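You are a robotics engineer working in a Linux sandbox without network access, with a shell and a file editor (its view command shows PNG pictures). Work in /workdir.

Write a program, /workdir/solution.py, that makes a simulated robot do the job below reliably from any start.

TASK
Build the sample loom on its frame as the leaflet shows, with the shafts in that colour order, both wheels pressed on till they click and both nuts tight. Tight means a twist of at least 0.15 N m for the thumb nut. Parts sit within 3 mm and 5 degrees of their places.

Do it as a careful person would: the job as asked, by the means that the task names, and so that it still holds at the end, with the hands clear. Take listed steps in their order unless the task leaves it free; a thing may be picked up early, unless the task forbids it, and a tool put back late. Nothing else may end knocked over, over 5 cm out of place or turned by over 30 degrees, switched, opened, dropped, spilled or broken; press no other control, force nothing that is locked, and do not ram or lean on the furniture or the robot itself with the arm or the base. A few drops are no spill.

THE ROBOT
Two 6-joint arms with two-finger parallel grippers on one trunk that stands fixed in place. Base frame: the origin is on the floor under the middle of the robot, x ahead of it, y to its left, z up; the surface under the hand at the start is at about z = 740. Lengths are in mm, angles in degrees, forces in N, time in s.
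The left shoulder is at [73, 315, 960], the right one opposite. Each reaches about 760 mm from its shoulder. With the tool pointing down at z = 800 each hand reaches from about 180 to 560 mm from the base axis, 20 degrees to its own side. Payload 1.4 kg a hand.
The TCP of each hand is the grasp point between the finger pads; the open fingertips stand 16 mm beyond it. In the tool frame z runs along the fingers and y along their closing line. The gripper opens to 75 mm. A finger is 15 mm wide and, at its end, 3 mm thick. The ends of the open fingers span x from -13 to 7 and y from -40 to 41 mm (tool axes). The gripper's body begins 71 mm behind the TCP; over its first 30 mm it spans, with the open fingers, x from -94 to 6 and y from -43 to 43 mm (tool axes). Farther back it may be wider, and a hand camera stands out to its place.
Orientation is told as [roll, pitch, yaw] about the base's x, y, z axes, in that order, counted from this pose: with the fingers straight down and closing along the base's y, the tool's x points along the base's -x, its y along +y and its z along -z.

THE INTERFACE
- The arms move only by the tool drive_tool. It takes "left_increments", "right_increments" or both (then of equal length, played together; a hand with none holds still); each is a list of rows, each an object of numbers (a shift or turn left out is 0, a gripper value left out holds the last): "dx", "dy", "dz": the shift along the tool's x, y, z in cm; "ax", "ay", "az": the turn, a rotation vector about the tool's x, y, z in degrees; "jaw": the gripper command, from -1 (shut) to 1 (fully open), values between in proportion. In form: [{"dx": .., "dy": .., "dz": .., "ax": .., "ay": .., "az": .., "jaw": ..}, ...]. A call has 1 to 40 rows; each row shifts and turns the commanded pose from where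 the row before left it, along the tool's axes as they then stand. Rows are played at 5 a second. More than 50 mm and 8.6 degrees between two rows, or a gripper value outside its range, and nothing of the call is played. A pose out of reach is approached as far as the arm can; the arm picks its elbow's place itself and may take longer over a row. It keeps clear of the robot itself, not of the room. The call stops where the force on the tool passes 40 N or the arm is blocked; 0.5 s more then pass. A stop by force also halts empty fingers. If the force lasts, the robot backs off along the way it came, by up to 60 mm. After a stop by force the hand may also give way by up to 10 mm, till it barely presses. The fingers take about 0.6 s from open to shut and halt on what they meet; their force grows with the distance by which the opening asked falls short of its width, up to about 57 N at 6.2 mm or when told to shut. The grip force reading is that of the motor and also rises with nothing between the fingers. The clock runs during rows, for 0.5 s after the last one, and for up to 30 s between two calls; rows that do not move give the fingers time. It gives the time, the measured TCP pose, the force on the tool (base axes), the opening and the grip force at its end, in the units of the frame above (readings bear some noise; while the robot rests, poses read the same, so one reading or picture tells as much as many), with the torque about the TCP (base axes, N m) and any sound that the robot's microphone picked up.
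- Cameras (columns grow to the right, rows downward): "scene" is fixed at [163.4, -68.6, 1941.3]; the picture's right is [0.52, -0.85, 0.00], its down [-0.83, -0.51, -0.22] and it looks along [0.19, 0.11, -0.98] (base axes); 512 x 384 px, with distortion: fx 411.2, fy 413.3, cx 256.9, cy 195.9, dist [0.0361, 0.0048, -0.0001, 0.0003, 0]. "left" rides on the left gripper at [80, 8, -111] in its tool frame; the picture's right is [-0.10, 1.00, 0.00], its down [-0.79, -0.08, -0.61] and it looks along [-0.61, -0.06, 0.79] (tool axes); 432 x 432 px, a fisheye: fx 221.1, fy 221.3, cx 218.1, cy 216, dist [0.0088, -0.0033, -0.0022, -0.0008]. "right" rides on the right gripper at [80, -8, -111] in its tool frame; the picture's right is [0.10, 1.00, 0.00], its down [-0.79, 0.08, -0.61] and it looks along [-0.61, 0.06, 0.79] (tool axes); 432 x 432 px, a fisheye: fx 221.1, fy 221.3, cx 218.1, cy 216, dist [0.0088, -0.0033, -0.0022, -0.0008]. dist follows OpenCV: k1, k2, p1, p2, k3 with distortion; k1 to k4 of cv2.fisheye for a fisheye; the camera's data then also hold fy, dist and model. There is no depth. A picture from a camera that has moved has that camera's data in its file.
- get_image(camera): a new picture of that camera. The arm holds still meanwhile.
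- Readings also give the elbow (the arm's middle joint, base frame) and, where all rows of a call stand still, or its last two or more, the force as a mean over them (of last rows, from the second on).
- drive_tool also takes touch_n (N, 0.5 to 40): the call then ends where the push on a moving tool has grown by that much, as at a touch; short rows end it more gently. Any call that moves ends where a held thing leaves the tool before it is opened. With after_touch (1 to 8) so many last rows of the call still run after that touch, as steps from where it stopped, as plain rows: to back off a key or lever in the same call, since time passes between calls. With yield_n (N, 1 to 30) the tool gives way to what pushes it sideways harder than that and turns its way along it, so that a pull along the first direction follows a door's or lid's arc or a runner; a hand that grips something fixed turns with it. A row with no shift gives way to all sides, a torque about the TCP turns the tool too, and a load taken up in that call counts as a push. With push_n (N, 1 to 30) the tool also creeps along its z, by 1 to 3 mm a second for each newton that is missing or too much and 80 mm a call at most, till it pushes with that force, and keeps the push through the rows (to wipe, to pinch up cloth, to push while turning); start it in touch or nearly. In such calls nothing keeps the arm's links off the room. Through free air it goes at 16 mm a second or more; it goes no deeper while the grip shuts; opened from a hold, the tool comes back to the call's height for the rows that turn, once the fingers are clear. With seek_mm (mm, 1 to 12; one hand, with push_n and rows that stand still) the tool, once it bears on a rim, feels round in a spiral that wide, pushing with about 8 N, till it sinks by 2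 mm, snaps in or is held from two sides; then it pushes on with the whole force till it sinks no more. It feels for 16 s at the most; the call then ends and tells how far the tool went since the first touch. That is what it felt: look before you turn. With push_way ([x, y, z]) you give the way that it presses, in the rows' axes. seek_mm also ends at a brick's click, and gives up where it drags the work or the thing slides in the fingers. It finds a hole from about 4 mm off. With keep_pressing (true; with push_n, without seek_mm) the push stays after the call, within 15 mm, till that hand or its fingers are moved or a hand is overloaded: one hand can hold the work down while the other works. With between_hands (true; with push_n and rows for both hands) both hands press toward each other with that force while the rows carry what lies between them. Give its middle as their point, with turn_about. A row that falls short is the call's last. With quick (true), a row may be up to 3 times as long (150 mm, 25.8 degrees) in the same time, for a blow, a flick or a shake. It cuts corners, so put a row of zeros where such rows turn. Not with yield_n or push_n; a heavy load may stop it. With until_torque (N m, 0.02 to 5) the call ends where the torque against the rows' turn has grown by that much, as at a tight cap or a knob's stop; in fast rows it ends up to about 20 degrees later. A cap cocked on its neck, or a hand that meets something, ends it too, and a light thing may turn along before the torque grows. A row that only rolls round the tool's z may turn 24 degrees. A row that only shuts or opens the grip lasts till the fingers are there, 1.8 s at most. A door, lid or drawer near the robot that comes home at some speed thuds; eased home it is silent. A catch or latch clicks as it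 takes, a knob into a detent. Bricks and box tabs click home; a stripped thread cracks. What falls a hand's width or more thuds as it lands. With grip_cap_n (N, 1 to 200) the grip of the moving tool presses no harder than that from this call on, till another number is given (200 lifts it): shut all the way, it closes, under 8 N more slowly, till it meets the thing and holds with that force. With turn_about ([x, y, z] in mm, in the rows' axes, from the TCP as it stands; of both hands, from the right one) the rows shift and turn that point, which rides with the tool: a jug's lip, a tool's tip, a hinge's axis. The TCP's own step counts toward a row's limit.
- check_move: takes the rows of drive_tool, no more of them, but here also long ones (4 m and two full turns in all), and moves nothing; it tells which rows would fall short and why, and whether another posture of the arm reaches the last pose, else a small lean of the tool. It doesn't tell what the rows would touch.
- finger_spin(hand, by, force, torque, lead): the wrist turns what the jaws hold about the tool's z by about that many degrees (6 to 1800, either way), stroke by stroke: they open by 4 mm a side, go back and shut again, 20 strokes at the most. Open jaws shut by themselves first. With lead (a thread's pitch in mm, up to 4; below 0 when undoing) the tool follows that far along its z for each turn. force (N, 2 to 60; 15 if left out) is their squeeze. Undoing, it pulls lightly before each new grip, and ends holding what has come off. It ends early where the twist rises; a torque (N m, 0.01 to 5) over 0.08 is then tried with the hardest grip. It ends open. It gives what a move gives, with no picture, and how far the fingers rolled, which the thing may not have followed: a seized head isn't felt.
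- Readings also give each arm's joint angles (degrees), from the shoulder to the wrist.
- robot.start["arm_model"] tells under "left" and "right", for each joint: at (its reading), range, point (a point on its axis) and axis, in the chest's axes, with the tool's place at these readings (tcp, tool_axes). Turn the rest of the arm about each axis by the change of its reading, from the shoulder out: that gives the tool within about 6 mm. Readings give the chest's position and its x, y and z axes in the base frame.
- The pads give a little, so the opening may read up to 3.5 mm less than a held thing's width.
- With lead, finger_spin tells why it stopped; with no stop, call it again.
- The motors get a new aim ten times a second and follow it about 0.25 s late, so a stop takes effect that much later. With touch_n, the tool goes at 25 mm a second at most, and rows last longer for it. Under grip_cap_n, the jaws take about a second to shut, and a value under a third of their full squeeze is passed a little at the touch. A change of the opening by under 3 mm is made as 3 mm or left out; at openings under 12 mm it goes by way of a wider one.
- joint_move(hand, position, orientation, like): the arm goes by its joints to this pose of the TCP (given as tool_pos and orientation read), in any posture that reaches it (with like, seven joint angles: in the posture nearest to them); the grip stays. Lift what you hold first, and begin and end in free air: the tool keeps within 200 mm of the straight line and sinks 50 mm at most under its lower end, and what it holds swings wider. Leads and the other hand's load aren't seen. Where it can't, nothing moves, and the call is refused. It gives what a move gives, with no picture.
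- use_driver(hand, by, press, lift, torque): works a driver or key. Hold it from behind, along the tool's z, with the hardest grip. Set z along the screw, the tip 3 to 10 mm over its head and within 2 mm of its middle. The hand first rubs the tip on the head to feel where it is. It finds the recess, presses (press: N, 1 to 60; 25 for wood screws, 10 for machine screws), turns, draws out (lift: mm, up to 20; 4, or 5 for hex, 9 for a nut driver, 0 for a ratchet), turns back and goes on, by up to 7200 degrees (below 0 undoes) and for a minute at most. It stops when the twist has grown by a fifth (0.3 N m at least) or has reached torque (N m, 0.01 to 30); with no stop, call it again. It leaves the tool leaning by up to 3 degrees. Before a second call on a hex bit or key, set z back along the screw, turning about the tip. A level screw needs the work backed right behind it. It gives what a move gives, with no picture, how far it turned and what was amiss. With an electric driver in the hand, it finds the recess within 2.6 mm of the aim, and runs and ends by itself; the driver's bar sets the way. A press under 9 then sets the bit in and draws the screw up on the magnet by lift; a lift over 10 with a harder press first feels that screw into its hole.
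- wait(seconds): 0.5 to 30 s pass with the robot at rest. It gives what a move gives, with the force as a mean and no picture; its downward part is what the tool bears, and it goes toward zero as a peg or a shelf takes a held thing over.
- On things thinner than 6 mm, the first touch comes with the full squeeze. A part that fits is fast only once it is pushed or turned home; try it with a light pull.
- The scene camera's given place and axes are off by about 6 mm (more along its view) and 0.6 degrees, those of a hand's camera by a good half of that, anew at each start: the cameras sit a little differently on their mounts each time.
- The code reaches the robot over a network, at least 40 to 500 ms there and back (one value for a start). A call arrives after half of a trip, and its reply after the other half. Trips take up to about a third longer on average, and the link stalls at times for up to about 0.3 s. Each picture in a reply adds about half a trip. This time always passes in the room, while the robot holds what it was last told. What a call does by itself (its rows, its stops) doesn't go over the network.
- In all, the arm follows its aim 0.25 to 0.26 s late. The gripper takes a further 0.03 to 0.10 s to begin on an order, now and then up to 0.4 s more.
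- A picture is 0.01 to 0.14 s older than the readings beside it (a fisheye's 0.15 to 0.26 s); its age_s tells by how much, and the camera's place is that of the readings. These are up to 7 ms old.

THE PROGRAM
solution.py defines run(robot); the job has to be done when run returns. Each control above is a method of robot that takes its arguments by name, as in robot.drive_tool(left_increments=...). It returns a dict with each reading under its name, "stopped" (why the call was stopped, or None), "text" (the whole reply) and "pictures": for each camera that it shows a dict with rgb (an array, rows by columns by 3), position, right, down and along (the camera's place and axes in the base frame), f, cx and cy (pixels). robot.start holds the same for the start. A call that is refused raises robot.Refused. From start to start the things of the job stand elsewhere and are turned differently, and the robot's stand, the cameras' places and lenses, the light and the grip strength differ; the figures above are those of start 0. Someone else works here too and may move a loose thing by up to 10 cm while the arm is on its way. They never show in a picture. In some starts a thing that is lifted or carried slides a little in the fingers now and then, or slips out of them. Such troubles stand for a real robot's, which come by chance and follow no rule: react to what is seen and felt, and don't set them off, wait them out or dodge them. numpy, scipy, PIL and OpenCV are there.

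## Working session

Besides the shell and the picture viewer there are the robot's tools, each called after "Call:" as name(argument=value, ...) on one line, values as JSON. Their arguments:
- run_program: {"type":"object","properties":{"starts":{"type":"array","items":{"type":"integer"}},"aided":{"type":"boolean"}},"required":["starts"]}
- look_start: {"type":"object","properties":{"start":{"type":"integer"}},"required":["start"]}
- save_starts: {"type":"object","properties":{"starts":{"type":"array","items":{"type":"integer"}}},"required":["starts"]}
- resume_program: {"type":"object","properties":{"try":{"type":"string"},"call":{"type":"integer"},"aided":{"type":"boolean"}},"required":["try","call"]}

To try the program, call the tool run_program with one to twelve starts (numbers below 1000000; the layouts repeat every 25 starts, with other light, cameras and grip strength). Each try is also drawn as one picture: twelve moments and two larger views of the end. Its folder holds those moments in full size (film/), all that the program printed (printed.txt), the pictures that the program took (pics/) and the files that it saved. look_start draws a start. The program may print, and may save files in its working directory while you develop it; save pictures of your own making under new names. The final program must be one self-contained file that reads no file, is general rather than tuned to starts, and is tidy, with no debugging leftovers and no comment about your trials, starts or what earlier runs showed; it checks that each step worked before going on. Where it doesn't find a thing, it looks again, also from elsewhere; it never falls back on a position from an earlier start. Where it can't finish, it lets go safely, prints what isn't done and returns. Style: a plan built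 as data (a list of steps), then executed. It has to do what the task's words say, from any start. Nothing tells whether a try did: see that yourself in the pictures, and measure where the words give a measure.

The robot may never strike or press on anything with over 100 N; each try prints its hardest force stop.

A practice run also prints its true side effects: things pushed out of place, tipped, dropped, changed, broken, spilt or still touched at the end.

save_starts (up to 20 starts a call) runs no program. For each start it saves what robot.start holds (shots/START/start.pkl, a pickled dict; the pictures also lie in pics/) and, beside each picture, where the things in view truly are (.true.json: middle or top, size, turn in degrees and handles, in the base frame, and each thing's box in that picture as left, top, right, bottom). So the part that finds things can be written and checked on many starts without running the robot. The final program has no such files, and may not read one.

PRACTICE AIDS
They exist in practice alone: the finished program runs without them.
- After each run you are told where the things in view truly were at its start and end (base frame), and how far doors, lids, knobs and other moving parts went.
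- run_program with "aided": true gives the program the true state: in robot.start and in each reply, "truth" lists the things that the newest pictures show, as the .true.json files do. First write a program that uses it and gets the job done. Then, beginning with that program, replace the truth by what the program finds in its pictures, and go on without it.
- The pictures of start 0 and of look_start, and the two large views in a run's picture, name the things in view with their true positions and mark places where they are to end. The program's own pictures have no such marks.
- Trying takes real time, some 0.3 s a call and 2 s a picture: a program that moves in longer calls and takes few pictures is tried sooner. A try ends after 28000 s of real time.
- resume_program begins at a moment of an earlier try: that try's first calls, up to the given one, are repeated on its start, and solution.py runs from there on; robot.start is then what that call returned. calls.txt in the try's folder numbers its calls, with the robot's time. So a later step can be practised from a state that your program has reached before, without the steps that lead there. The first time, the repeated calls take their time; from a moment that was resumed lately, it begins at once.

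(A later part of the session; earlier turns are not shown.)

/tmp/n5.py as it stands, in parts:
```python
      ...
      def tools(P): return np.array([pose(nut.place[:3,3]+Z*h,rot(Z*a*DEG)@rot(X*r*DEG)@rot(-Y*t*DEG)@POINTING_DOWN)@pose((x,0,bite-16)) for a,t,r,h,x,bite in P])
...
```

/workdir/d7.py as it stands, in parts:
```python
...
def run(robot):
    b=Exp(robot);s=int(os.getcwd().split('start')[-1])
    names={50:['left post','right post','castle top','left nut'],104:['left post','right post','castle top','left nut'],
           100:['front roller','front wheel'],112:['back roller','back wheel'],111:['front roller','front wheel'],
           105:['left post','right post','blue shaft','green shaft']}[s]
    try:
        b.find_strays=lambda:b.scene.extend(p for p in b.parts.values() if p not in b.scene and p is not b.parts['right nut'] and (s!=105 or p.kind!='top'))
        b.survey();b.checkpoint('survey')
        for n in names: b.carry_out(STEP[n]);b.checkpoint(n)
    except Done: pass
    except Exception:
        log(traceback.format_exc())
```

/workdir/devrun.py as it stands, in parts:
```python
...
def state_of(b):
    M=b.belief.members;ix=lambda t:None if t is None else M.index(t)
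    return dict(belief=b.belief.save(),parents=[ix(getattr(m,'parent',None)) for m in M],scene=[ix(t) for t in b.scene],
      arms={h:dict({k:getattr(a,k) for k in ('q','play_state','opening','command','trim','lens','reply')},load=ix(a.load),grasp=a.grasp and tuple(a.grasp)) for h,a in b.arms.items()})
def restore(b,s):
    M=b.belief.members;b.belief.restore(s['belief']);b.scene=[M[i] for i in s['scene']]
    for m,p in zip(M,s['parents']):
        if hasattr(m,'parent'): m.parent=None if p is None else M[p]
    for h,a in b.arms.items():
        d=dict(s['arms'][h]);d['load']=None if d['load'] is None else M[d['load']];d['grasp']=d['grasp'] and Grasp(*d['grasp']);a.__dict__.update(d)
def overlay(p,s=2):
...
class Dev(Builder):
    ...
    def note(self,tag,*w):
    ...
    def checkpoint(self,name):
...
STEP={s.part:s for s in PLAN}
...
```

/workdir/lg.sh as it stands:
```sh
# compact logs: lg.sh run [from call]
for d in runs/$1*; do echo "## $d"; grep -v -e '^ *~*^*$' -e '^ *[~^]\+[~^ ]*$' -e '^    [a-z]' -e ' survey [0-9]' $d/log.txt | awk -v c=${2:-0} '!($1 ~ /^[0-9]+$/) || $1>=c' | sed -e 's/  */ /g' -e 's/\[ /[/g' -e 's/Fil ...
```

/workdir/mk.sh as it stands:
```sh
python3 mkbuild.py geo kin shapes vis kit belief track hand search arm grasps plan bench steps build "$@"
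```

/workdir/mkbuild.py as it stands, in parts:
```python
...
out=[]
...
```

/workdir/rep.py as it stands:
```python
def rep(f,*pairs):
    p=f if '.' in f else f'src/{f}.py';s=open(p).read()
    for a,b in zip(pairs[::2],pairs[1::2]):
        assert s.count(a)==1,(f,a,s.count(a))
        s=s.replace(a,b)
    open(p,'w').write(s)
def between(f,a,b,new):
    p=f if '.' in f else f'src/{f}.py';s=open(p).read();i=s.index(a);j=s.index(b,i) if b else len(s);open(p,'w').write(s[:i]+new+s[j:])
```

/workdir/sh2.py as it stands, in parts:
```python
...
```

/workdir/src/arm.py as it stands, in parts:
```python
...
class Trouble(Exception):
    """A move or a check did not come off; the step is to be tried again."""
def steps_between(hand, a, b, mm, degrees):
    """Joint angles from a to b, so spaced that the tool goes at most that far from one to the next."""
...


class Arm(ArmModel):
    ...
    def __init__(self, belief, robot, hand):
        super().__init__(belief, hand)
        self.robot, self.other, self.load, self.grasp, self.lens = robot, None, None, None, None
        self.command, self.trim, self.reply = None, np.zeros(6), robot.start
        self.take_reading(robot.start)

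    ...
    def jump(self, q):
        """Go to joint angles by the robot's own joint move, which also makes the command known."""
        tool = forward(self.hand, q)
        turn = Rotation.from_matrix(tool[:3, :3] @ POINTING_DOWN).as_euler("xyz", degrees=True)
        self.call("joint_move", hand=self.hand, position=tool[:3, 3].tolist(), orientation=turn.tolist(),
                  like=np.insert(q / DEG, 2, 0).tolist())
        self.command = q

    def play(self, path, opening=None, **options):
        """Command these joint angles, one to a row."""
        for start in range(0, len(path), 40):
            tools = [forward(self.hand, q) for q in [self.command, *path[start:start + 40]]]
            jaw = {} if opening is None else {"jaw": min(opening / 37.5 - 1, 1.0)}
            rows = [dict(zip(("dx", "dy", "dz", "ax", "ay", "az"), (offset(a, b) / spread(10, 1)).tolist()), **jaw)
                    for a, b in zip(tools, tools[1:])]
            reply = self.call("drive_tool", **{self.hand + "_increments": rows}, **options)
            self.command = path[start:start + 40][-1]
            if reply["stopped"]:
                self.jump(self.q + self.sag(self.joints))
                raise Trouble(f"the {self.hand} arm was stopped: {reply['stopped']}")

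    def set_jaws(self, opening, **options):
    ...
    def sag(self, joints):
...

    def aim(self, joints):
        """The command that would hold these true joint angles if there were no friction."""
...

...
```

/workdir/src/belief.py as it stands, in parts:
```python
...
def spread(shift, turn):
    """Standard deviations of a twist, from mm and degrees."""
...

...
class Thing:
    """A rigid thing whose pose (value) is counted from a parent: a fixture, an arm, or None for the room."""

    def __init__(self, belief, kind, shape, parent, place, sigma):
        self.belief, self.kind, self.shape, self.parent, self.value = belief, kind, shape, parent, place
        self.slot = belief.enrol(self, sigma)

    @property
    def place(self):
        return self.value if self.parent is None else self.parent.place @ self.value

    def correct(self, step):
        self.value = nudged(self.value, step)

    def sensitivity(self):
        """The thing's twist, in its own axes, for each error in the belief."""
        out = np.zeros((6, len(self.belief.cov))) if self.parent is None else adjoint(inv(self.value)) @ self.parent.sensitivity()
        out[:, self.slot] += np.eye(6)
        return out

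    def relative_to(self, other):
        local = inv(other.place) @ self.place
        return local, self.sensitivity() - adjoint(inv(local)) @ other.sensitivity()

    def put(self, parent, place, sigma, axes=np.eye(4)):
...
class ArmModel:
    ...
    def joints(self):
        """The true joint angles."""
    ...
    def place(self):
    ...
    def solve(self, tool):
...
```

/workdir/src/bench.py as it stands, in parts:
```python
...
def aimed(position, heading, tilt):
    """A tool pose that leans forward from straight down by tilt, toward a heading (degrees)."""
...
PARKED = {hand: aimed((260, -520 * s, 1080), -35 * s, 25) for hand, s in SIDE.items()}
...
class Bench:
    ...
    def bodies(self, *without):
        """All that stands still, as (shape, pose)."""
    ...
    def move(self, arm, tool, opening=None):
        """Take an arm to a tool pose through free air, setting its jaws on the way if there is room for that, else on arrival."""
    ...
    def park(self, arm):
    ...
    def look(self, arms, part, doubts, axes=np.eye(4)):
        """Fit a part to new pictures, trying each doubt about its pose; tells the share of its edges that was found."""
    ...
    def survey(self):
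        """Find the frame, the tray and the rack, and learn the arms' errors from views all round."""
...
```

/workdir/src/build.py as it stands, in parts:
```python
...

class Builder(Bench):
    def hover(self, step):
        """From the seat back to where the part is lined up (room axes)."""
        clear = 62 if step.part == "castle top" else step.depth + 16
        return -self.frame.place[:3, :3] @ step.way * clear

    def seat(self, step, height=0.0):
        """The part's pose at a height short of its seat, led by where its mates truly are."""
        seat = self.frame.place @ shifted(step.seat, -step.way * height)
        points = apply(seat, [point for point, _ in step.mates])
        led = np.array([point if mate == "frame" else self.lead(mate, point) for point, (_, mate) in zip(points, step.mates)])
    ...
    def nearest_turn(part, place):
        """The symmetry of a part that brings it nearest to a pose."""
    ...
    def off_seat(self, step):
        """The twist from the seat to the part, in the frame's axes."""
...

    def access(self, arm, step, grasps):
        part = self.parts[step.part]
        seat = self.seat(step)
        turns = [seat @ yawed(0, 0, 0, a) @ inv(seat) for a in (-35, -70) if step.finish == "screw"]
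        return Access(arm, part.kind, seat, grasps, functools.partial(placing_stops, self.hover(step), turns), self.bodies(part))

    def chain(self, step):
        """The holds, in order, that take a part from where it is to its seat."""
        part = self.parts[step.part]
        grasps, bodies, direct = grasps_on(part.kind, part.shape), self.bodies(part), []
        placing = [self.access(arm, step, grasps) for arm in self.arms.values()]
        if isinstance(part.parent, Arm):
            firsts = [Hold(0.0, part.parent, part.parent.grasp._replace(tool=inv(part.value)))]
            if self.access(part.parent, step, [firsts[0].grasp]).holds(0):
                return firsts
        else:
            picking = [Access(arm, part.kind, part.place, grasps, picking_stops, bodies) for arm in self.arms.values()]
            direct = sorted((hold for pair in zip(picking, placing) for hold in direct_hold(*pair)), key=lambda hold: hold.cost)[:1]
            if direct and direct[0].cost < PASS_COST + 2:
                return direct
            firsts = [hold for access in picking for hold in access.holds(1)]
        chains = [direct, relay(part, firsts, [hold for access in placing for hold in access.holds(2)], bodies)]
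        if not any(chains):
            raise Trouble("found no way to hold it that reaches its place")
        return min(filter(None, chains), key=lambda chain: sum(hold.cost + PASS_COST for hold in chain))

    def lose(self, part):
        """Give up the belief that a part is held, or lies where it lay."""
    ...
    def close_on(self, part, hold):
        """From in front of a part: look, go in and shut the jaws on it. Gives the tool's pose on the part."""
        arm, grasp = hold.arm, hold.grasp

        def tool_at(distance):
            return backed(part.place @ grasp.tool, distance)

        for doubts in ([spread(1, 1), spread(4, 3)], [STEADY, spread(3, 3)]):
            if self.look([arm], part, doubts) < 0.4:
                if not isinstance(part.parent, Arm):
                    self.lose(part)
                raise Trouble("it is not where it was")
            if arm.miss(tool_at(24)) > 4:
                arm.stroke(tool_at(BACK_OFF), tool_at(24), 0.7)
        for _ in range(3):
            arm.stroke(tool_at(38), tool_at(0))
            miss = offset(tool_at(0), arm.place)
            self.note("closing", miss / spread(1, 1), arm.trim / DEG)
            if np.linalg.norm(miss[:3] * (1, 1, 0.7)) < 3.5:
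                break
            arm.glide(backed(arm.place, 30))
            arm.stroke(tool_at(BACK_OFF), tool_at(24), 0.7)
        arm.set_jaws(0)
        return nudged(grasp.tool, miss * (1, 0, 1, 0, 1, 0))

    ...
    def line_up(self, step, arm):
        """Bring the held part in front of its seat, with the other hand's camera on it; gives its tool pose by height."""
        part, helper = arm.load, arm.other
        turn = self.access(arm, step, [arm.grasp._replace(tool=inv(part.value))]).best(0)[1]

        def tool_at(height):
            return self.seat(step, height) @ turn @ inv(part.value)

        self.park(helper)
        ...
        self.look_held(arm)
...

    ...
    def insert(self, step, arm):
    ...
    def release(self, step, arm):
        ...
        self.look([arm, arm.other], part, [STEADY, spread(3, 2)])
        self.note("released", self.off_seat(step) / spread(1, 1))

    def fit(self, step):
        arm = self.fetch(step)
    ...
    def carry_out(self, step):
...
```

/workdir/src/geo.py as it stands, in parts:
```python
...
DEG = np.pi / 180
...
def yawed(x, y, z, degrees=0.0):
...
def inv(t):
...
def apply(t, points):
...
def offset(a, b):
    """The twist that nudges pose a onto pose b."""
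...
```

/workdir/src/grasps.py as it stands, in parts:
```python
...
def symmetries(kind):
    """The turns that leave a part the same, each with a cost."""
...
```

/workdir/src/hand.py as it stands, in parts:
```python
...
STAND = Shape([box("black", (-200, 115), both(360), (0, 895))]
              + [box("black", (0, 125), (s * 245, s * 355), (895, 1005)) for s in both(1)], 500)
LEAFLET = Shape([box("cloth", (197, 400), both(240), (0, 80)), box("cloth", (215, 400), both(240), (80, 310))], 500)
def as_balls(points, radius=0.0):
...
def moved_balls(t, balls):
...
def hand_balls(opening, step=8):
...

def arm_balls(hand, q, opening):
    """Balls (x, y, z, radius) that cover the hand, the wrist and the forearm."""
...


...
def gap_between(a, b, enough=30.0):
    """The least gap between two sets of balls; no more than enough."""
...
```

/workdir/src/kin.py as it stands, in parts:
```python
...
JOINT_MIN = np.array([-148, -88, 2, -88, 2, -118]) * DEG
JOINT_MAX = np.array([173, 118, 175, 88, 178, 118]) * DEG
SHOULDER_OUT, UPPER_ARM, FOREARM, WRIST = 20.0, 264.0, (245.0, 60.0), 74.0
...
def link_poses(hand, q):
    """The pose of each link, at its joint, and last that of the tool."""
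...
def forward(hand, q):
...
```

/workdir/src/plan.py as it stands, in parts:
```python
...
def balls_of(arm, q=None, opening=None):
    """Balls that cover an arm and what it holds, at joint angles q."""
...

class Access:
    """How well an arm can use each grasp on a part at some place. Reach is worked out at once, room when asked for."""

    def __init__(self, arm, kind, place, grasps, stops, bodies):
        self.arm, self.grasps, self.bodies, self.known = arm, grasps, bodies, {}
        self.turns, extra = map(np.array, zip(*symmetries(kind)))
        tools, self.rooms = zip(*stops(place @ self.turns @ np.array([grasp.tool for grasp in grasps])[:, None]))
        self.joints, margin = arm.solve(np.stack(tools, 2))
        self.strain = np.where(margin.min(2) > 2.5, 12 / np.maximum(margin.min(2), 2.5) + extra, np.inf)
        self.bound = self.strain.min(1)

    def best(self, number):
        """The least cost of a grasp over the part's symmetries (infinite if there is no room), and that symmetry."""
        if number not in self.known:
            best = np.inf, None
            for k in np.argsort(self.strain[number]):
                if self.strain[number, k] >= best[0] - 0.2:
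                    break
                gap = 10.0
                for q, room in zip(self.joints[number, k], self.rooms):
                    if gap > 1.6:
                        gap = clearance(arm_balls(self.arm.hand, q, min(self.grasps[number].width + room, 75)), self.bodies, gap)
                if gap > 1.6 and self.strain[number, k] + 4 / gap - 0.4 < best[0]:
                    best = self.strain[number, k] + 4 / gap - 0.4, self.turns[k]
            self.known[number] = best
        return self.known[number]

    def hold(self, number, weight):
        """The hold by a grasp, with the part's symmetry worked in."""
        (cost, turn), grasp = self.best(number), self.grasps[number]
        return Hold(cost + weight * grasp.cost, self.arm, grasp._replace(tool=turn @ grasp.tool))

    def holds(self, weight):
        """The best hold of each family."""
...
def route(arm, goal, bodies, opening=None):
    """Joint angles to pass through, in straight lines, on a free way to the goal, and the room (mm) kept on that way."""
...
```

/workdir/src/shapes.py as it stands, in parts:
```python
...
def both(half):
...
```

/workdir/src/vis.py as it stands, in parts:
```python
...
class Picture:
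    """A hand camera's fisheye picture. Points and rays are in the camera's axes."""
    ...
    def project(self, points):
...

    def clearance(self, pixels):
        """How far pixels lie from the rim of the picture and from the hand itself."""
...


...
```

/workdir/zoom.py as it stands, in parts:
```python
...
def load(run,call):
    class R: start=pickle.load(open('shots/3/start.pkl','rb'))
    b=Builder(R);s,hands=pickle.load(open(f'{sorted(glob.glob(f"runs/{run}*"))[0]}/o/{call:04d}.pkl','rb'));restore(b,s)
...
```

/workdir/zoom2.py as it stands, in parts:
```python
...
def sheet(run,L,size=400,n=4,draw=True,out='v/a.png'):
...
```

```bash
cd /workdir; cat /tmp/load.txt | awk 'NR%3==1' | tr '\n' ';'; echo; for s in 50 100 112 111; do sh lg.sh 023_start$s 43 170 | grep -v -e ' look ' -e 'found nut' -e ' chain ' | sed -e 's/\] \[[-0-9. ]*\]$/]/' ; done
```

```text
07:49:24 1 0.79 349;07:52:24 25 1.93 808;07:55:24 25 0.57 803;07:58:24 22 0.58 729;08:01:24 10 0.34 519;08:04:25 5 0.10 432;08:07:25 5 0.04 421;
## runs/023_start50
=== survey call 40 t 84 real 149 cpu 25 joi 2/2/2 dri 14/67/69 wai 12/20/14 get 12/21/0
 47 101s closing [1.4 0.8 1.4 0.2 -0. 0.1]
 63 129s at [[-0.6 0.3] [-0.6 0.2]] [26.6 26.5]
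 64 134s entered [[-0.1 -0.6 0. ] [-0.1 -0.5 0. ]]
 65 136s glided [[1.8 -0.5 0. ] [1.8 -0.6 0. ]]
 68 138s at [[0.2 -0.4] [0.2 -0.4]] [0.7 0.5]
 74 145s released [0.2 -0. 0.3 0.2 0.1 0.1]
=== left post call 74 t 145 real 268 cpu 32 joi 2/2/2 dri 31/151/121 wai 19/33/22 get 22/35/0
 83 166s closing [0.5 -0.3 -0. 0. -0.2 0.1]
 97 188s at [[1.3 1.7] [1.3 1.1]] [23.6 23.5]
 101 193s at [[0.6 1. ] [0.6 0.9]] [31.3 31.3]
 102 198s entered [[-0.3 0.1 0. ] [-0.3 -0. 0. ]]
 103 199s glided [[0.3 0.3 0. ] [0.3 0.4 0. ]]
 106 200s at [[0. -0.] [0. -0.]] [0.6 0.6]
 112 208s released [0.3 -0. 0.6 0.2 -0.1 -0.2]
=== right post call 112 t 208 real 372 cpu 37 joi 2/2/2 dri 49/221/175 wai 27/46/31 get 34/51/0
 122 233s closing [-1.9 -1.1 0.3 -0.1 -0.2 0. ]
 136 258s at [[-1.9 -0.6] [-2.2 -0.6]] [29.1 29.9]
 140 262s at [[-1.3 0.5] [-0.1 0.5]] [30.7 31. ]
 141 267s entered [[0. 0.6 0. ] [-0.1 0.6 0. ]]
 142 269s glided [[1.4 0.1 0. ] [1.3 0.1 0. ]]
 145 270s at [[1.1 0.5] [1.2 0.5]] [2.3 1. ]
 146 272s glided [[1.5 0.5 0. ] [1.4 0.5 0. ]]
 147 278s worked 3.00 [[-0.8 -1.1 0. ] [-0.4 -1.1 0. ]]
 150 279s at [[-0.1 -0.7] [0.1 -0.7]] [0.5 0.6]
 156 285s released [-0.7 -1.1 0.7 -0. 0. -0.2]
=== castle top call 156 t 285 real 530 cpu 44 joi 2/2/2 dri 70/331/242 wai 36/65/41 get 48/72/0
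 156 285s TROUBLE found no way to hold it that reaches its place
 156 285s TROUBLE found no way to hold it that reaches its place
 156 285s TROUBLE found no way to hold it that reaches its place
 156 285s TROUBLE found no way to hold it that reaches its place
 156 285s TROUBLE found no way to hold it that reaches its place
Traceback (most recent call last):
<run_path>.Trouble: found no way to hold it that reaches its place
## runs/023_start100
=== survey call 40 t 83 real 125 cpu 24 joi 2/2/2 dri 14/61/67 wai 12/18/14 get 12/19/0
 48 102s closing [-0.1 0.9 1.2 -0.1 0.1 -0.1]
 62 126s at [[-0.3 -0.4] [1.7 -0.4]] [38.6 34.3]
 66 131s at [[-1.1 0.1] [-0.3 0.1]] [36.9 35.9]
 67 137s entered [[0.3 0.6 0. ] [-0.2 0.6 0. ]]
 68 138s glided [[1.1 -0.1 0. ] [0.9 -0.1 0. ]]
 71 140s at [[-0. 1. ] [0.4 1. ]] [1.2 1. ]
 77 146s released [0.2 1.1 1.3 0.2 -0. -0.1]
=== front roller call 77 t 146 real 233 cpu 29 joi 2/2/2 dri 31/134/121 wai 20/31/23 get 24/37/0
 86 181s closing [-0.7 0.6 0.3 0.1 -0.1 0.1]
 99 210s TROUBLE it is not where it was
 109 235s TROUBLE it is not where it was
 119 260s TROUBLE it is not where it was
 129 284s TROUBLE it is not where it was
 139 309s TROUBLE it is not where it was
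Traceback (most recent call last):
<run_path>.Trouble: it is not where it was
## runs/023_start112
=== survey call 40 t 80 real 122 cpu 24 joi 2/2/2 dri 14/60/65 wai 12/18/13 get 12/17/0
 48 98s closing [-0. 0.6 0.1 -0.1 0.2 0.2]
 64 124s at [[1.5 -1.9] [-0.6 -1.9]] [37.5 37.6]
 68 130s at [[-0.6 -1. ] [0.3 -1. ]] [37.6 37.1]
 69 135s entered [[1.1 3.9 0. ] [2.7 3.9 0. ]]
 70 141s worked 2.00 [[1. 3.4 0. ] [0.9 3.5 0. ]]
 71 146s worked 3.00 [[1.1 2.6 0. ] [0.6 2.6 0. ]]
 72 152s worked 4.00 [[0.9 2.8 0. ] [-0.9 2.9 0. ]]
 75 153s at [[0.5 4.2] [-0.2 4.4]] [28.2 17.6]
 81 160s at [[1.6 -1. ] [1.1 -1. ]] [35.8 36. ]
 85 165s at [[-1. -0. ] [-0.6 -0. ]] [37.3 36.8]
 86 171s entered [[1.9 0.1 0. ] [0.9 0.1 0. ]]
 87 173s glided [[0.8 -0.5 0. ] [-0.1 -0.5 0. ]]
 88 174s glided [[0.4 -0.4 0. ] [0.2 -0.4 0. ]]
 91 175s at [[0.9 -0.9] [0.7 -0.9]] [1.2 0.3]
 97 182s released [0.6 -1. 0.3 0. 0. 0.1]
=== back roller call 97 t 182 real 294 cpu 30 joi 2/2/2 dri 42/184/154 wai 23/36/26 get 30/41/0
 >> drive_tool left hand out of reach, approached as far as the arm can: row 3 (row 3: the arm would meet the other arm; short by 23.0 mm and 4.0 degrees)
 104 202s TROUBLE it is not where it was
 112 216s TROUBLE it is not where it was
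 124 245s TROUBLE it is not where it was
 136 274s TROUBLE it is not where it was
 144 287s TROUBLE it is not where it was
Traceback (most recent call last):
<run_path>.Trouble: it is not where it was
## runs/023_start111
=== survey call 40 t 91 real 151 cpu 25 joi 2/3/2 dri 14/70/73 wai 12/23/16 get 12/21/0
 48 111s closing [0.9 0.5 1.6 0.1 -0. 0.1]
 >> drive_tool left hand out of reach, approached as far as the arm can: row 3 (row 3: the arm would meet the robot's body; short by 11.0 mm and 0.0 degrees)
 64 139s at [[-0.4 -0.3] [0.6 -0.3]] [35.1 40.5]
 68 145s at [[-0.1 -0.3] [0.1 -0.3]] [37.4 38.9]
 69 152s entered [[0.1 0.7 0. ] [-0.7 0.7 0. ]]
 70 158s worked 2.00 [[0.1 -1.2 0. ] [-0.7 -1.2 0. ]]
 71 163s worked 3.00 [[1.4 -1.9 0. ] [0.7 -1.9 0. ]]
 72 165s glided [[-0.5 -0.3 0. ] [1.8 -0.3 0. ]]
 73 166s glided [[0.1 -0.7 0. ] [1.8 -0.7 0. ]]
 74 168s glided [[0. -0.5 0. ] [1.7 -0.5 0. ]]
 75 173s worked 3.00 [[0. -1.4 0. ] [1.9 -1.4 0. ]]
 76 179s worked 4.00 [[0.3 -1.8 0. ] [1.7 -1.8 0. ]]
 79 180s at [[-0. -1.6] [0.7 -1.6]] [-0.1 -0.3]
 85 188s released [-0.2 -1.4 -0. 0.2 -0. -0.2]
=== front roller call 85 t 188 real 319 cpu 29 joi 2/3/2 dri 39/195/159 wai 20/39/27 get 24/42/0
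 >> drive_tool left hand out of reach, approached as far as the arm can: row 1 (row 1: the arm would meet the robot's body; short by 18.0 mm and 7.0 degrees)
 >> drive_tool left hand out of reach, approached as far as the arm can: row 1 (row 1: the arm would meet the robot's body; short by 26.0 mm and 5.0 degrees)
 90 208s TROUBLE it is not where it was
 96 223s found wheel 0.70 [360. 41.9 767.5]
 >> drive_tool left hand out of reach, approached as far as the arm can: row 4 (row 4: the arm can't take that pose from this posture; short by 11.0 mm and 7.0 degrees)
 102 234s found wheel 0.77 [358.2 41.3 764.5]
 115 278s closing [-1.7 1.2 -0.8 -0.1 -0.2 0. ]
 >> drive_tool left hand out of reach, approached as far as the arm can: row 4 (row 4: joint 4 at its end (1 is at the shoulder); short by 23.0 mm and 6.0 degrees)
 >> drive_tool left hand out of reach, approached as far as the arm can: row 8 (row 8: joint 4 at its end (1 is at the shoulder); short by 10.0 mm and 1.0 degrees)
 >> drive_tool left hand out of reach, approached as far as the arm can: row 3 (row 3: joint 4, 6 at its end (1 is at the shoulder); short by 9.0 mm and 2.0 degrees)
 136 320s closing [27.9 80.7 46.6 12.3 3.3 11.1]
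 136 320s TROUBLE a move is out of the left arm's reach
 147 345s TROUBLE it is not where it was
 157 367s TROUBLE it is not where it was
 167 390s TROUBLE it is not where it was
Traceback (most recent call last):
<run_path>.Trouble: it is not where it was
```

```bash
cd /workdir && pkill -f "sleep 60"; cat > /tmp/c1.py <<'EOF'
import sys; sys.path.insert(0,'.')
from zoom import *
def cp(run,call):
    class R: Refused=KeyError;start=pickle.load(open('shots/3/start.pkl','rb'))
    b=Builder(R);restore(b,pickle.load(open(f'runs/{run}/cp_{call}.pkl','rb')));return b
b=cp('023_start112',97);L,R=b.arms['left'],b.arms['right']
print('R',R.q/DEG,[l[:3,3].round() for l in link_poses('right',R.q)])
C,room=route(L,L.solve(PARKED['left'])[0],b.bodies());print(len(C),room)
for q in [L.joints]+steps_between('left',L.command,L.aim(C[0]),1.6*room,room/3)[:5]:
    A,B=arm_balls('left',q,75),arm_balls('right',R.q,R.opening)
    D=cdist(A[:,:3],B[:,:3])-A[:,3:]-B[:,3];i,j=np.unravel_index(D.argmin(),D.shape)
    print(q/DEG,D.min().round(),i-len(A),j-len(B),[l[:3,3].round() for l in link_poses('left',q)][2:])
b=cp('023_start111',85);L=b.arms['left']
print(L.q/DEG,[l[:3,3].round() for l in link_poses('left',L.q)],L.camera.place[:3,3],clearance(balls_of(L),[(STAND,np.eye(4))],200))
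EOF
python3 /tmp/c1.py; grep -n "out of reach" runs/02[0-3]*/log.txt | cut -c1-60 | head -20; python3 sh2.py 023_start100 90,94,97,99 0.6 3
```

```text
R [ 4.  35.  93.3 34.3 83.4 95.9] [array([  60., -300.,  960.]), array([  80., -299.,  960.]), array([ 231., -288., 1176.]), array([ 460., -272., 1071.]), array([ 482., -270., 1001.]), array([ 482., -270., 1001.]), array([ 529., -204.,  849.])]
3 22
[ 74.7  56.1  66.5  15.5 156.1  80.5] 93.0 -47 -34 [array([ 123.,   69., 1107.]), array([ 186., -161., 1025.]), array([ 199., -208.,  970.]), array([ 199., -208.,  970.]), array([ 346., -236.,  886.])]
[ 72.5  50.9  68.6  18.6 151.8  82.9] 74.0 -197 -2 [array([ 128.,   85., 1126.]), array([ 201., -146., 1058.]), array([ 215., -193., 1003.]), array([ 215., -193., 1003.]), array([ 358., -226.,  912.])]
[ 72.4  45.7  70.6  20.4 148.9  85.7] 60.0 -7 -5 [array([ 123.,  101., 1144.]), array([ 197., -134., 1090.]), array([ 213., -182., 1036.]), array([ 213., -182., 1036.]), array([ 352., -225.,  944.])]
[ 72.3  40.5  72.5  22.2 146.   88.5] 44.0 -7 -6 [array([ 118.,  118., 1161.]), array([ 194., -120., 1120.]), array([ 209., -169., 1068.]), array([ 209., -169., 1068.]), array([ 345., -221.,  975.])]
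[ 69.7  17.5 138.  -53.4  99.4   7.5] [array([ 60., 300., 960.]), array([ 67., 281., 960.]), array([  95.,  207., 1212.]), array([ 149.,   60., 1014.]), array([174.,  -7., 998.]), array([174.,  -7., 998.]), array([ 247., -143.,  921.])] [189.8 -23.8 856. ] 34.5771503209582
runs/023_start111/log.txt:21:   >> drive_tool left hand out 
runs/023_start111/log.txt:40:   >> drive_tool left hand out 
runs/023_start111/log.txt:41:   >> drive_tool left hand out 
runs/023_start111/log.txt:46:   >> drive_tool left hand out 
runs/023_start111/log.txt:57:   >> drive_tool left hand out 
runs/023_start111/log.txt:61:   >> drive_tool left hand out 
runs/023_start111/log.txt:62:   >> drive_tool left hand out 
runs/023_start112/log.txt:44:   >> drive_tool left hand out [ WARN:0@0.008] global loadsave.cpp:275 findDecoder imread_('runs/023_start100/o/0094.jpg'): can't open/read file: check file path/integrity
Traceback (most recent call last):
  File "/workdir/sh2.py", line 7, in <module>
    for k in range(im.shape[1]//864):
                   ^^^^^^^^
AttributeError: 'NoneType' object has no attribute 'shape'
```

```bash
cd /workdir && sh lg.sh 023_start100 77 250 | head -14; sh lg.sh 023_start105 43 170 | grep -v -e ' look ' -e 'found nut' -e ' chain ' -e closing | cut -c1-110 | tail -32
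```

```text
## runs/023_start100
=== survey call 40 t 83 real 125 cpu 24 joi 2/2/2 dri 14/61/67 wai 12/18/14 get 12/19/0
 77 146s look roller 2 share 0.67 seen 150 
 77 146s released [0.2 1.1 1.3 0.2 -0. -0.1]
=== front roller call 77 t 146 real 233 cpu 29 joi 2/2/2 dri 31/134/121 wai 20/31/23 get 24/37/0
 77 146s chain right c=8.0 p=[-0. -12. 10.] z=[0. 0.5 -0.9] y=[-1. 0. -0.] |
 82 171s look wheel 1 share 0.52 seen 23 
 85 176s look wheel 1 share 0.71 seen 14 
 86 181s closing [-0.7 0.6 0.3 0.1 -0.1 0.1] [0. -0.2 -0. 0.2 0.2 0.1]
 90 186s look wheel 1 share 0.55 seen 26 
 90 186s chain right c=0.0 p=[-0. -11. 10.] z=[-0. 0.5 -0.9] y=[-1. 0. 0.] | left c=0.5 p=[3. 0. -19.] z=[-0. 0. 1.] y=[0. 1. 0.] | right c=2.7 p=[-0. -12. 5.] z=[0. 0.8 -0.6] y=[-1. 0. -0.] |
 93 202s look wheel 1 share 0.66 seen 29 
 97 208s look wheel 2 share 0.65 seen 30 
 99 210s look wheel 1 share 0.00 seen 0 
 138 259s at [[-3.9 -1.8] [-3.9 -1.6]] [25.4 25.8] [-0.1 -0.5 0.3 -0.2 0.1 -0.1]
 142 264s at [[-0.5 -0.6] [-0.5 -0.4]] [31.5 31.6] [-0.1 -0.4 0.2 -0.2 0.3 -0.2]
 143 270s entered [[1.2 -0.1 0. ] [1.2 -0.2 0. ]] [19.6 19.1]
 144 275s worked 2.00 [[-1.2 -0. 0. ] [-1.1 -0. 0. ]] [5.7 6.3]
 145 276s glided [[3.7 1. 0. ] [3.7 0.5 0. ]] [0.8 0.1]
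 148 277s at [[0.3 -0.1] [0.3 -0.3]] [0.7 0.3] [-0.1 -0.4 0.2 -0.2 0.3 -0.2]
 154 284s released [-0.3 -0.4 0.5 0.2 0.1 -0.2]
=== right post call 154 t 284 real 535 cpu 42 joi 2/2/2 dri 67/340/240 wai 37/66/42 get 48/69/0
 204 379s at [[-2. -1.7] [-1.9 -1.7]] [150.7 151.9] [-0.3 0.3 -0.1 -0.5 -0.2 -0.1]
 208 384s at [[1.8 -2.4] [1.2 -2.4]] [150.5 151.3] [-0.2 0.3 -0.4 -0. -0.1 0.1]
 212 389s at [[1. -0.4] [0.5 -0.4]] [151.8 151.4] [-0.2 0.2 -0.3 -0. -0.1 0. ]
 213 394s entered [[1. 2.2 0. ] [1.4 2.2 0. ]] [141.7 140. ]
 214 399s worked 2.00 [[-4.6 -4.7 0. ] [-6.1 -4.6 0. ]] [128.6 132.1]
 215 403s glided [[0.3 1.6 0. ] [0.2 1.6 0. ]] [87.1 85.9]
 216 407s glided [[0.9 0.8 0. ] [0.6 0.8 0. ]] [39.1 38. ]
 217 411s glided [[2.5 2.4 0. ] [2.2 2.4 0. ]] [2. -0.1]
 220 412s at [[1. 1.1] [0.8 1.1]] [2.2 0.4] [-0.2 0.2 -0.3 -0. -0.1 0. ]
 221 413s glided [[1.9 1.5 0. ] [1.8 1.5 0. ]] [1.2 -0.3]
 224 414s at [[1.2 1.1] [1.1 1.1]] [1.1 -0.1] [-0.2 0.2 -0.3 -0. -0.1 0. ]
 230 420s released [1.1 0.7 -0.2 0. -0.2 0. ]
=== blue shaft call 230 t 420 real 775 cpu 50 joi 2/2/2 dri 105/515/359 wai 52/93/60 get 71/99/0
 303 546s at [[2.8 -1.2] [1.8 -1.2]] [145.9 144.3] [-0. -0.5 -0.1 0.3 0.2 0.1]
 307 550s at [[0.9 -0.2] [2.5 -0.2]] [152.4 152.4] [-0. -0.7 0.2 0.2 0.1 0.1]
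 311 555s at [[0.4 0.1] [0.3 0.1]] [151.5 151.3] [-0. -0.7 0.1 0.3 0.2 0.2]
 312 559s entered [[1.5 -2.4 0. ] [1.4 -2.4 0. ]] [138.9 141.3]
 313 565s worked 2.00 [[-2.1 2.4 0. ] [-2.9 2.5 0. ]] [131.4 125.9]
 314 569s glided [[0.1 0.8 0. ] [0.6 0.8 0. ]] [80.3 79.3]
 315 573s glided [[0.9 0.1 0. ] [1.7 0.1 0. ]] [30.5 29.6]
 316 576s glided [[0.9 -0.7 0. ] [1.8 -0.7 0. ]] [-0.3 -0.2]
 319 577s at [[0.5 -0.7] [1.2 -0.7]] [-0.1 1.1] [-0. -0.7 0.1 0.3 0.2 0.2]
 325 584s released [1.4 -0.8 0.3 -0.1 -0.2 -0.2]
=== green shaft call 325 t 584 real 1063 cpu 62 joi 2/2/2 dri 153/727/499 wai 71/122/82 get 99/134/0
```

```bash
cd /workdir && sed -i 's/    class R: start=/    class R: Refused=KeyError;start=/' zoom.py && python3 - <<'EOF'
from zoom2 import *
sheet('023_start100',[(82,'front wheel',(0,0,0),40),(85,'front wheel',(0,0,0),40),(90,'front wheel',(0,0,0),40),(97,'front wheel',(0,0,0),40,1),(99,'front wheel',(0,0,0),40),(77,'front roller',(0,-130,0),30,1),(77,'front roller',(0,-130,0),30,0),(77,'front roller',(0,115,0),30,1)],330,4)
EOF
```

```text
(no output)
```

View /workdir/v/a.png

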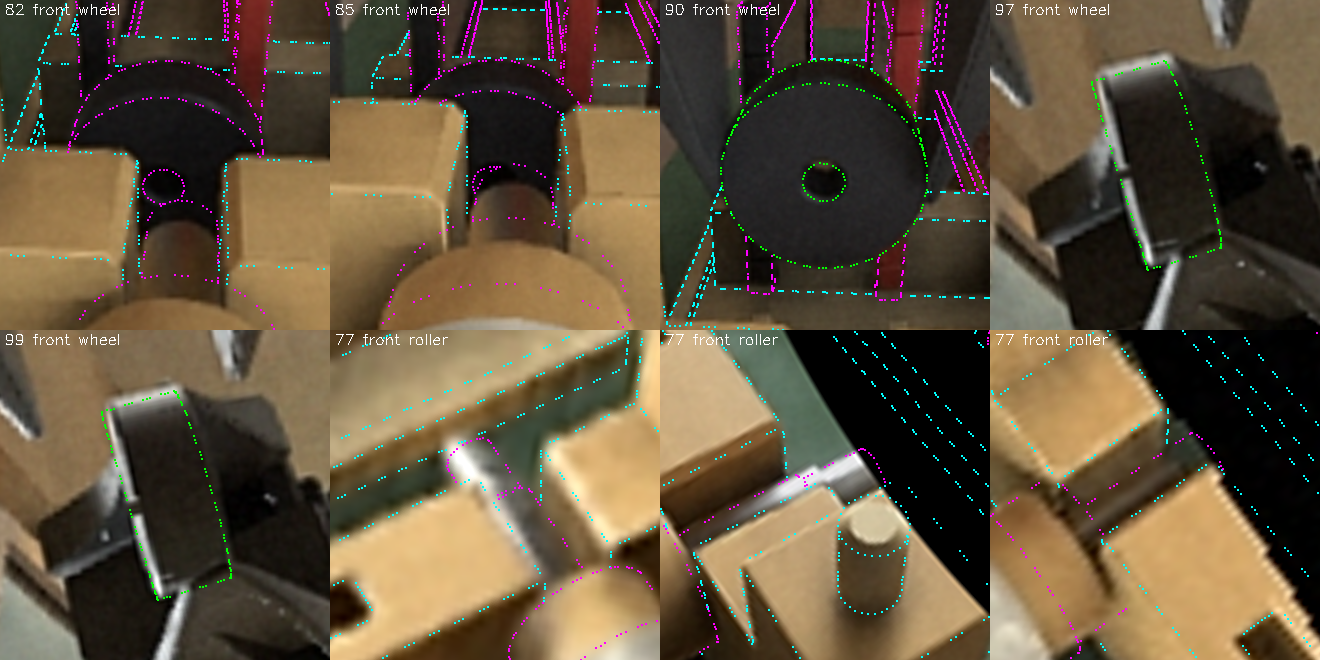

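```bash
cd /workdir && ls runs/023_start100/o | grep jpg | tr '\n' ' ' | cut -c100-300; python3 - <<'EOF'
from zoom2 import *
import os
L=[]
for run,name in (('023_start100','front roller'),('023_start112','back roller'),('023_start111','front roller'),('022_start103','front roller'),('022_start103','back roller')):
  for f in sorted(os.listdir(f'runs/{run}/o')):
    if not f.endswith('pkl'): continue
    c=int(f[:4])
    if c<30 or c>160: continue
    s,hands=pickle.load(open(f'runs/{run}/o/{f}','rb'))
    if c==32 or not L or L[-1][0]!=run: b,_=load(run,c)
    restore(b,s);t=b.parts[name]
    for k,h in enumerate(hands):
        a=b.arms[h];e=apply(inv(t.place),a.camera.place[:3,3])
        for end in (-1,1):
            p=np.array([0,end*105,0]);d=np.linalg.norm(e-p);pic=Picture(a.lens)
            if d<200 and abs((e-p)[1])/d<0.45 and pic.clearance(pic.project(apply(inv(a.camera.place)@t.place,p)))>30: L.append((run,c,k,name,end,round(d),round((e-p)[1])))
print(len(L));print(L[:60:2])
EOF
```

```text
0040.jpg 0044.jpg 0047.jpg 0052.jpg 0056.jpg 0062.jpg 0066.jpg 0071.jpg 0077.jpg 0082.jpg 0085.jpg 0090.jpg 0093.jpg 0097.jpg 0099.jpg 0103.jpg 0107.jpg 0109.jpg 0113.jpg 0117.jpg 0119.jpg 0123.jpg 012Traceback (most recent call last):
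  File "<stdin>", line 11, in <module>
  File "<string>", line 25, in restore
TypeError: Grasp.__new__() missing 1 required positional argument: 'depth'
```

```bash
cd /workdir && sed -i "s/Grasp(\*d\['grasp'\])/Grasp(*(d['grasp']+(20,))[:5])/" devrun.py && cat > /tmp/r1.py <<'EOF'
import sys; sys.path.insert(0,'.')
from zoom2 import *
import os
L=[];b=None
for run,name in (('023_start100','front roller'),('023_start112','back roller'),('023_start111','front roller'),('022_start103','front roller'),('022_start103','back roller')):
  for f in sorted(os.listdir(f'runs/{run}/o')):
    if not f.endswith('pkl'): continue
    c=int(f[:4])
    if c<10 or c>160: continue
    s,hands=pickle.load(open(f'runs/{run}/o/{f}','rb'))
    if b is None: b,_=load(run,c)
    restore(b,s);t=b.parts[name]
    if t not in b.scene: continue
    for k,h in enumerate(hands):
        a=b.arms[h];e=apply(inv(t.place),a.camera.place[:3,3])
        for end in (-1,1):
            p=np.array([0,end*105,0]);d=np.linalg.norm(e-p);pic=Picture(a.lens)
            if d<260 and abs((e-p)[1])/d<0.55 and pic.clearance(pic.project(apply(inv(a.camera.place)@t.place,p)))>20: L.append((run,c,k,name,end,round(d),round((e-p)[1])))
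print(len(L));L.sort(key=lambda l:l[5]+abs(l[6]));ims=[]
for end in (-1,1):
  for run,c,k,name,e,d,y in [l for l in L if l[4]==end][:8:2]:
    sheet(run,[(c,name,(0,e*112,0),32,k)],330,1);ims.append(cv2.imread('v/a.png'));print(run,c,e,d,y)
cv2.imwrite('v/a.png',np.vstack([np.hstack(ims[:4]),np.hstack(ims[4:8])]))
EOF
python3 /tmp/r1.py
```

```text
53
023_start100 56 -1 112 19
023_start100 52 -1 116 22
023_start100 71 -1 116 23
023_start100 77 -1 161 22
023_start111 119 1 88 -44
023_start111 64 1 113 -24
023_start111 68 1 114 -26
022_start103 81 1 118 -22
```

View /workdir/v/a.png

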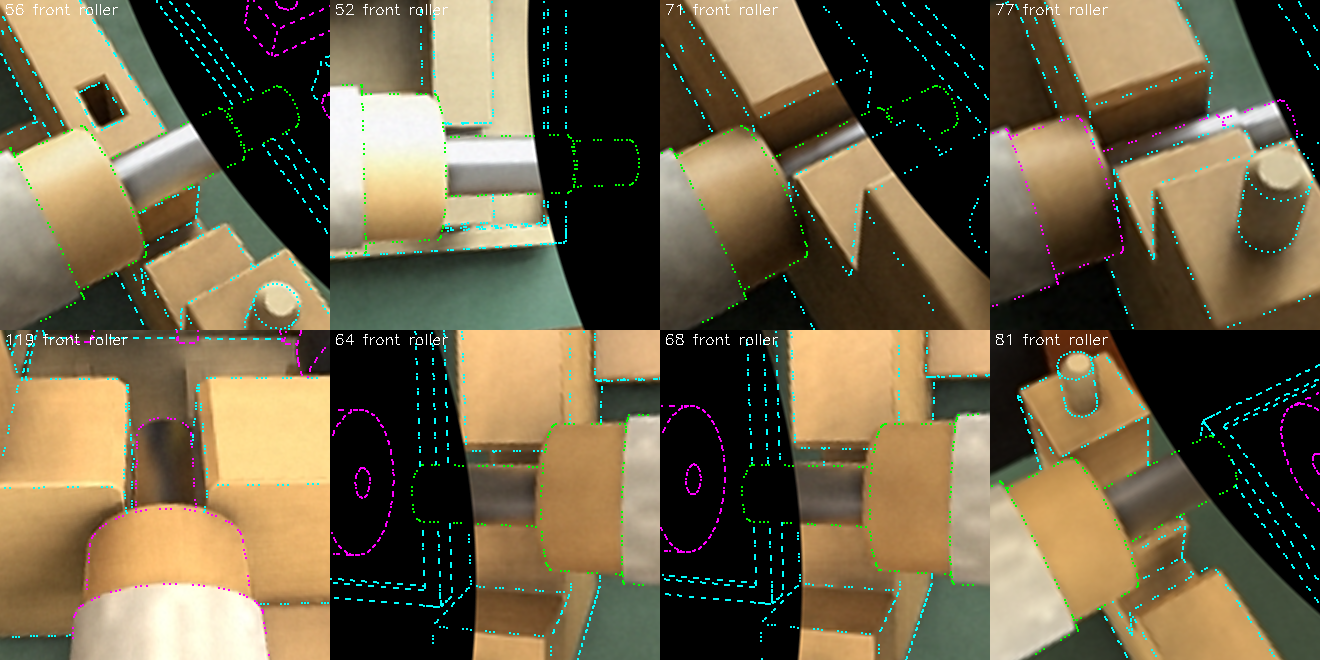

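```bash
cd /workdir && cat > /tmp/e.py <<'EOF'
from rep import *
between('hand','def arm_balls(','def clearance(','''LINK_BALLS = {1: as_balls(np.linspace((0, 0, 100), (0, 0, UPPER_ARM), 5), 42), 2: as_balls(np.linspace((30, 0, 50), (215, 0, 60), 6), 38),
              3: np.array([(0, -14, 0, 32), (0, 14, 0, 32), (30, 0, 20, 35), (WRIST, 0, 45, 37), (WRIST, 0, 72, 37)], float)}


def arm_balls(hand, q, opening):
    """Balls (x, y, z, radius) that cover the hand and the links."""
    links = link_poses(hand, q)
    return np.vstack([moved_balls(links[-1], hand_balls(round(opening)))] + [moved_balls(links[k], b) for k, b in LINK_BALLS.items()])


''')
rep('hand','(895, 1005)) for s in both(1)], 500)','(895, 1005)) for s in both(1)], 500)')
rep('arm','''            if reply["stopped"]:
                self.jump(self.q + self.sag(self.joints))
                raise Trouble(f"the {self.hand} arm was stopped: {reply['stopped']}")
''','''            if reply["stopped"] or "out of reach" in reply["text"]:
                self.command = None
                raise Trouble(f"the {self.hand} arm was stopped: {reply['stopped'] or 'out of reach'}")
''','''    def play(self, path, opening=None, **options):
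        """Command these joint angles, one to a row."""
''','''    @property
    def command(self):
        """The joint angles last commanded; after a stop they are made known again by a joint move on the spot."""
        if self.known_command is None:
            self.jump(np.clip(self.q + self.sag(self.joints), JOINT_MIN + 0.3 * DEG, JOINT_MAX - 0.3 * DEG))
        return self.known_command

    def play(self, path, opening=None, **options):
        """Command these joint angles, one to a row."""
''','self.command, self.trim, self.reply = None','self.known_command, self.trim, self.reply = None',
'        self.command = q\n','        self.known_command = q\n','self.command = path[start','self.known_command = path[start','self.command = None','self.known_command = None')
rep('devrun.py',"'command',","'known_command',","a.__dict__.update(d)","d.setdefault('known_command',d.pop('command',None));a.__dict__.update(d)")
between('plan','class Access:','    def hold(self','''class Access:
    """How well an arm can use each grasp on a part at some place. Reach is worked out at once, room when asked for.

    effort adds a cost for the joint angles at the first stop; spare scales the margins that are asked for."""

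    def __init__(self, arm, kind, place, grasps, stops, bodies, effort=None, spare=1.0):
        self.arm, self.grasps, self.bodies, self.effort, self.least, self.known = arm, grasps, bodies, effort, 1.8 * spare ** 2, {}
        self.turns, extra = map(np.array, zip(*symmetries(kind)))
        tools, self.rooms = zip(*stops(place @ self.turns @ np.array([grasp.tool for grasp in grasps])[:, None]))
        self.joints, margin = arm.solve(np.stack(tools, 2))
        self.strain = np.where(margin.min(2) > 3 * spare, 12 / np.maximum(margin.min(2), 1) + extra, np.inf)
        self.bound = self.strain.min(1)

    def best(self, number):
        """The least cost of a grasp over the part's symmetries (infinite if there is no room), and that symmetry."""
        if number not in self.known:
            best = np.inf, None
            for k in np.argsort(self.strain[number]):
                if self.strain[number, k] >= best[0] - 0.2:
                    break
                cost, gap = self.strain[number, k] + (self.effort(self.joints[number, k, 0]) if self.effort else 0), 10.0
                for q, room in zip(self.joints[number, k], self.rooms):
                    if gap > self.least and cost + 4 / gap - 0.4 < best[0]:
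                        gap = clearance(arm_balls(self.arm.hand, q, min(self.grasps[number].width + room, 75)), self.bodies, gap)
                if gap > self.least and cost + 4 / gap - 0.4 < best[0]:
                    best = cost + 4 / gap - 0.4, self.turns[k]
            self.known[number] = best
        return self.known[number]

''')
between('build','    def access(','    def chain(','''    def access(self, arm, step, grasps=None):
        """How well an arm can fit a part by these grasps, or by the one it has."""
        part, seat, way = self.parts[step.part], self.seat(step), self.frame.place[:3, :3] @ step.way
        turns = [seat @ yawed(0, 0, 0, a) @ inv(seat) for a in (-35, -70) if step.finish == "screw"]

        def effort(q):
            strain = arm.strain(q, apply(inv(forward(arm.hand, q)), seat[:3, 3]), way * 20)
            within = (q + strain > JOINT_MIN).all() and (q + strain < JOINT_MAX).all()
            return (np.linalg.norm(strain) / (12 * DEG)) ** 2 if within else np.inf

        return Access(arm, part.kind, seat, grasps or [arm.grasp._replace(tool=inv(part.value))],
                      functools.partial(placing_stops, self.hover(step), turns), self.bodies(part),
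                      effort if step.finish == "press" else None, 1.0 if grasps else 0.3)

''')
rep('build','self.access(part.parent, step, [firsts[0].grasp]).holds(0)','self.access(part.parent, step).holds(0)',
 'self.access(arm, step, [arm.grasp._replace(tool=inv(part.value))]).best(0)[1]','self.access(arm, step).best(0)[1]',
'''            if self.look([arm], part, doubts) < 0.4:
                if not isinstance(part.parent, Arm):
                    self.lose(part)
                raise Trouble("it is not where it was")
''','''            if self.look([arm], part, doubts) < 0.4 and not isinstance(part.parent, Arm):
                self.lose(part)
                raise Trouble("it is not where it was")
''',
'''        self.note("released", self.off_seat(step) / spread(1, 1))
''','''        self.note("released", self.off_seat(step) / spread(1, 1))
        part.put(self.frame, step.seat @ inv(self.nearest_turn(part, self.frame.place @ step.seat)), SEATED)
''','\n\nclass Builder','SEATED = spread((0.5, 0.7, 0.3), (0.3, 0.3, 0.4))\n\n\nclass Builder')
rep('d7.py','''    names={50:''','''    if s==200: return probe(b)
    names={50:''')
between('d7.py','    names={','    except Done','''    names={125:['left post','right post','castle top','left nut'],175:['left post','right post','castle top','left nut'],
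           150:['front roller','front wheel'],137:['back roller','back wheel'],136:['front roller','front wheel']}[s]
    try:
        b.find_strays=lambda:b.scene.extend(p for p in b.parts.values() if p not in b.scene)
        b.survey();b.checkpoint('survey')
        b.parts['left nut'],b.parts['right nut']=b.parts['right nut'],b.parts['left nut']
        for n in names: b.carry_out(STEP[n]);b.checkpoint(n)
''')
open('d7.py','a').write('''
def probe(b):
    L,R=b.arms['left'],b.arms['right'];rng=np.random.default_rng(0);out=[]
    for arm in b.arms.values(): arm.jump(arm.q + np.array([0, 0, -4, -6, 0, 0]) * DEG)
    def tries(kind,n,gap):
        k=0
        while k<n:
            q=rng.uniform(JOINT_MIN+0.1,JOINT_MAX-0.1);T=forward('left',q)
            if T[2,3]<780 or T[0,3]<100 or not -25<gap(q)<25 or L.solve(T)[1]<3 or np.abs(L.solve(T)[0]-q).max()>0.01: continue
            path=np.linspace(L.command,q,41);tools=[forward('left',x) for x in path]
            rows=[dict(zip(("dx","dy","dz","ax","ay","az"),(offset(a,c)/spread(10,1)).tolist())) for a,c in zip(tools,tools[1:])]
            try: t=b.R.robot.check_move(left_increments=rows)['text']
            except Exception as e: t='REF '+str(e)
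            out.append((kind,path,R.q.copy(),t));k+=1
        pickle.dump(out,open('probe.pkl','wb'))
    b.park(L);b.park(R);b.move(L,aimed((400,300,1150),0,50))
    tries('body',220,lambda q:min(clearance(arm_balls('left',q,75),[(STAND,np.eye(4))],99),np.linalg.norm(arm_balls('left',q,75)[:,:2]-(60,0),axis=1).min()-70))
    for tool in (aimed((400,-100,900),30,35),aimed((380,0,1050),70,80)):
        b.move(R,tool);tries('arm',110,lambda q:gap_between(arm_balls('left',q,75),balls_of(R),99))
''')
EOF
PYTHONPATH=. python3 /tmp/e.py; sh mk.sh devrun.py d7.py; time python3 t8.py "[(0,0),(12,0),(11,0)]" wheel | cut -c1-220
```

```text
start 0 [432.   0.]
   front wheel found no way to hold it that reaches its place 13
   back wheel found no way to hold it that reaches its place 14
start 12 [ 432. -200.]
   front wheel found no way to hold it that reaches its place 13
   back wheel found no way to hold it that reaches its place 8
start 11 [ 482. -150.]
   front wheel found no way to hold it that reaches its place 10
   back wheel found no way to hold it that reaches its place 8
real	1m6.112s
user	1m6.239s
sys	0m0.060s
```

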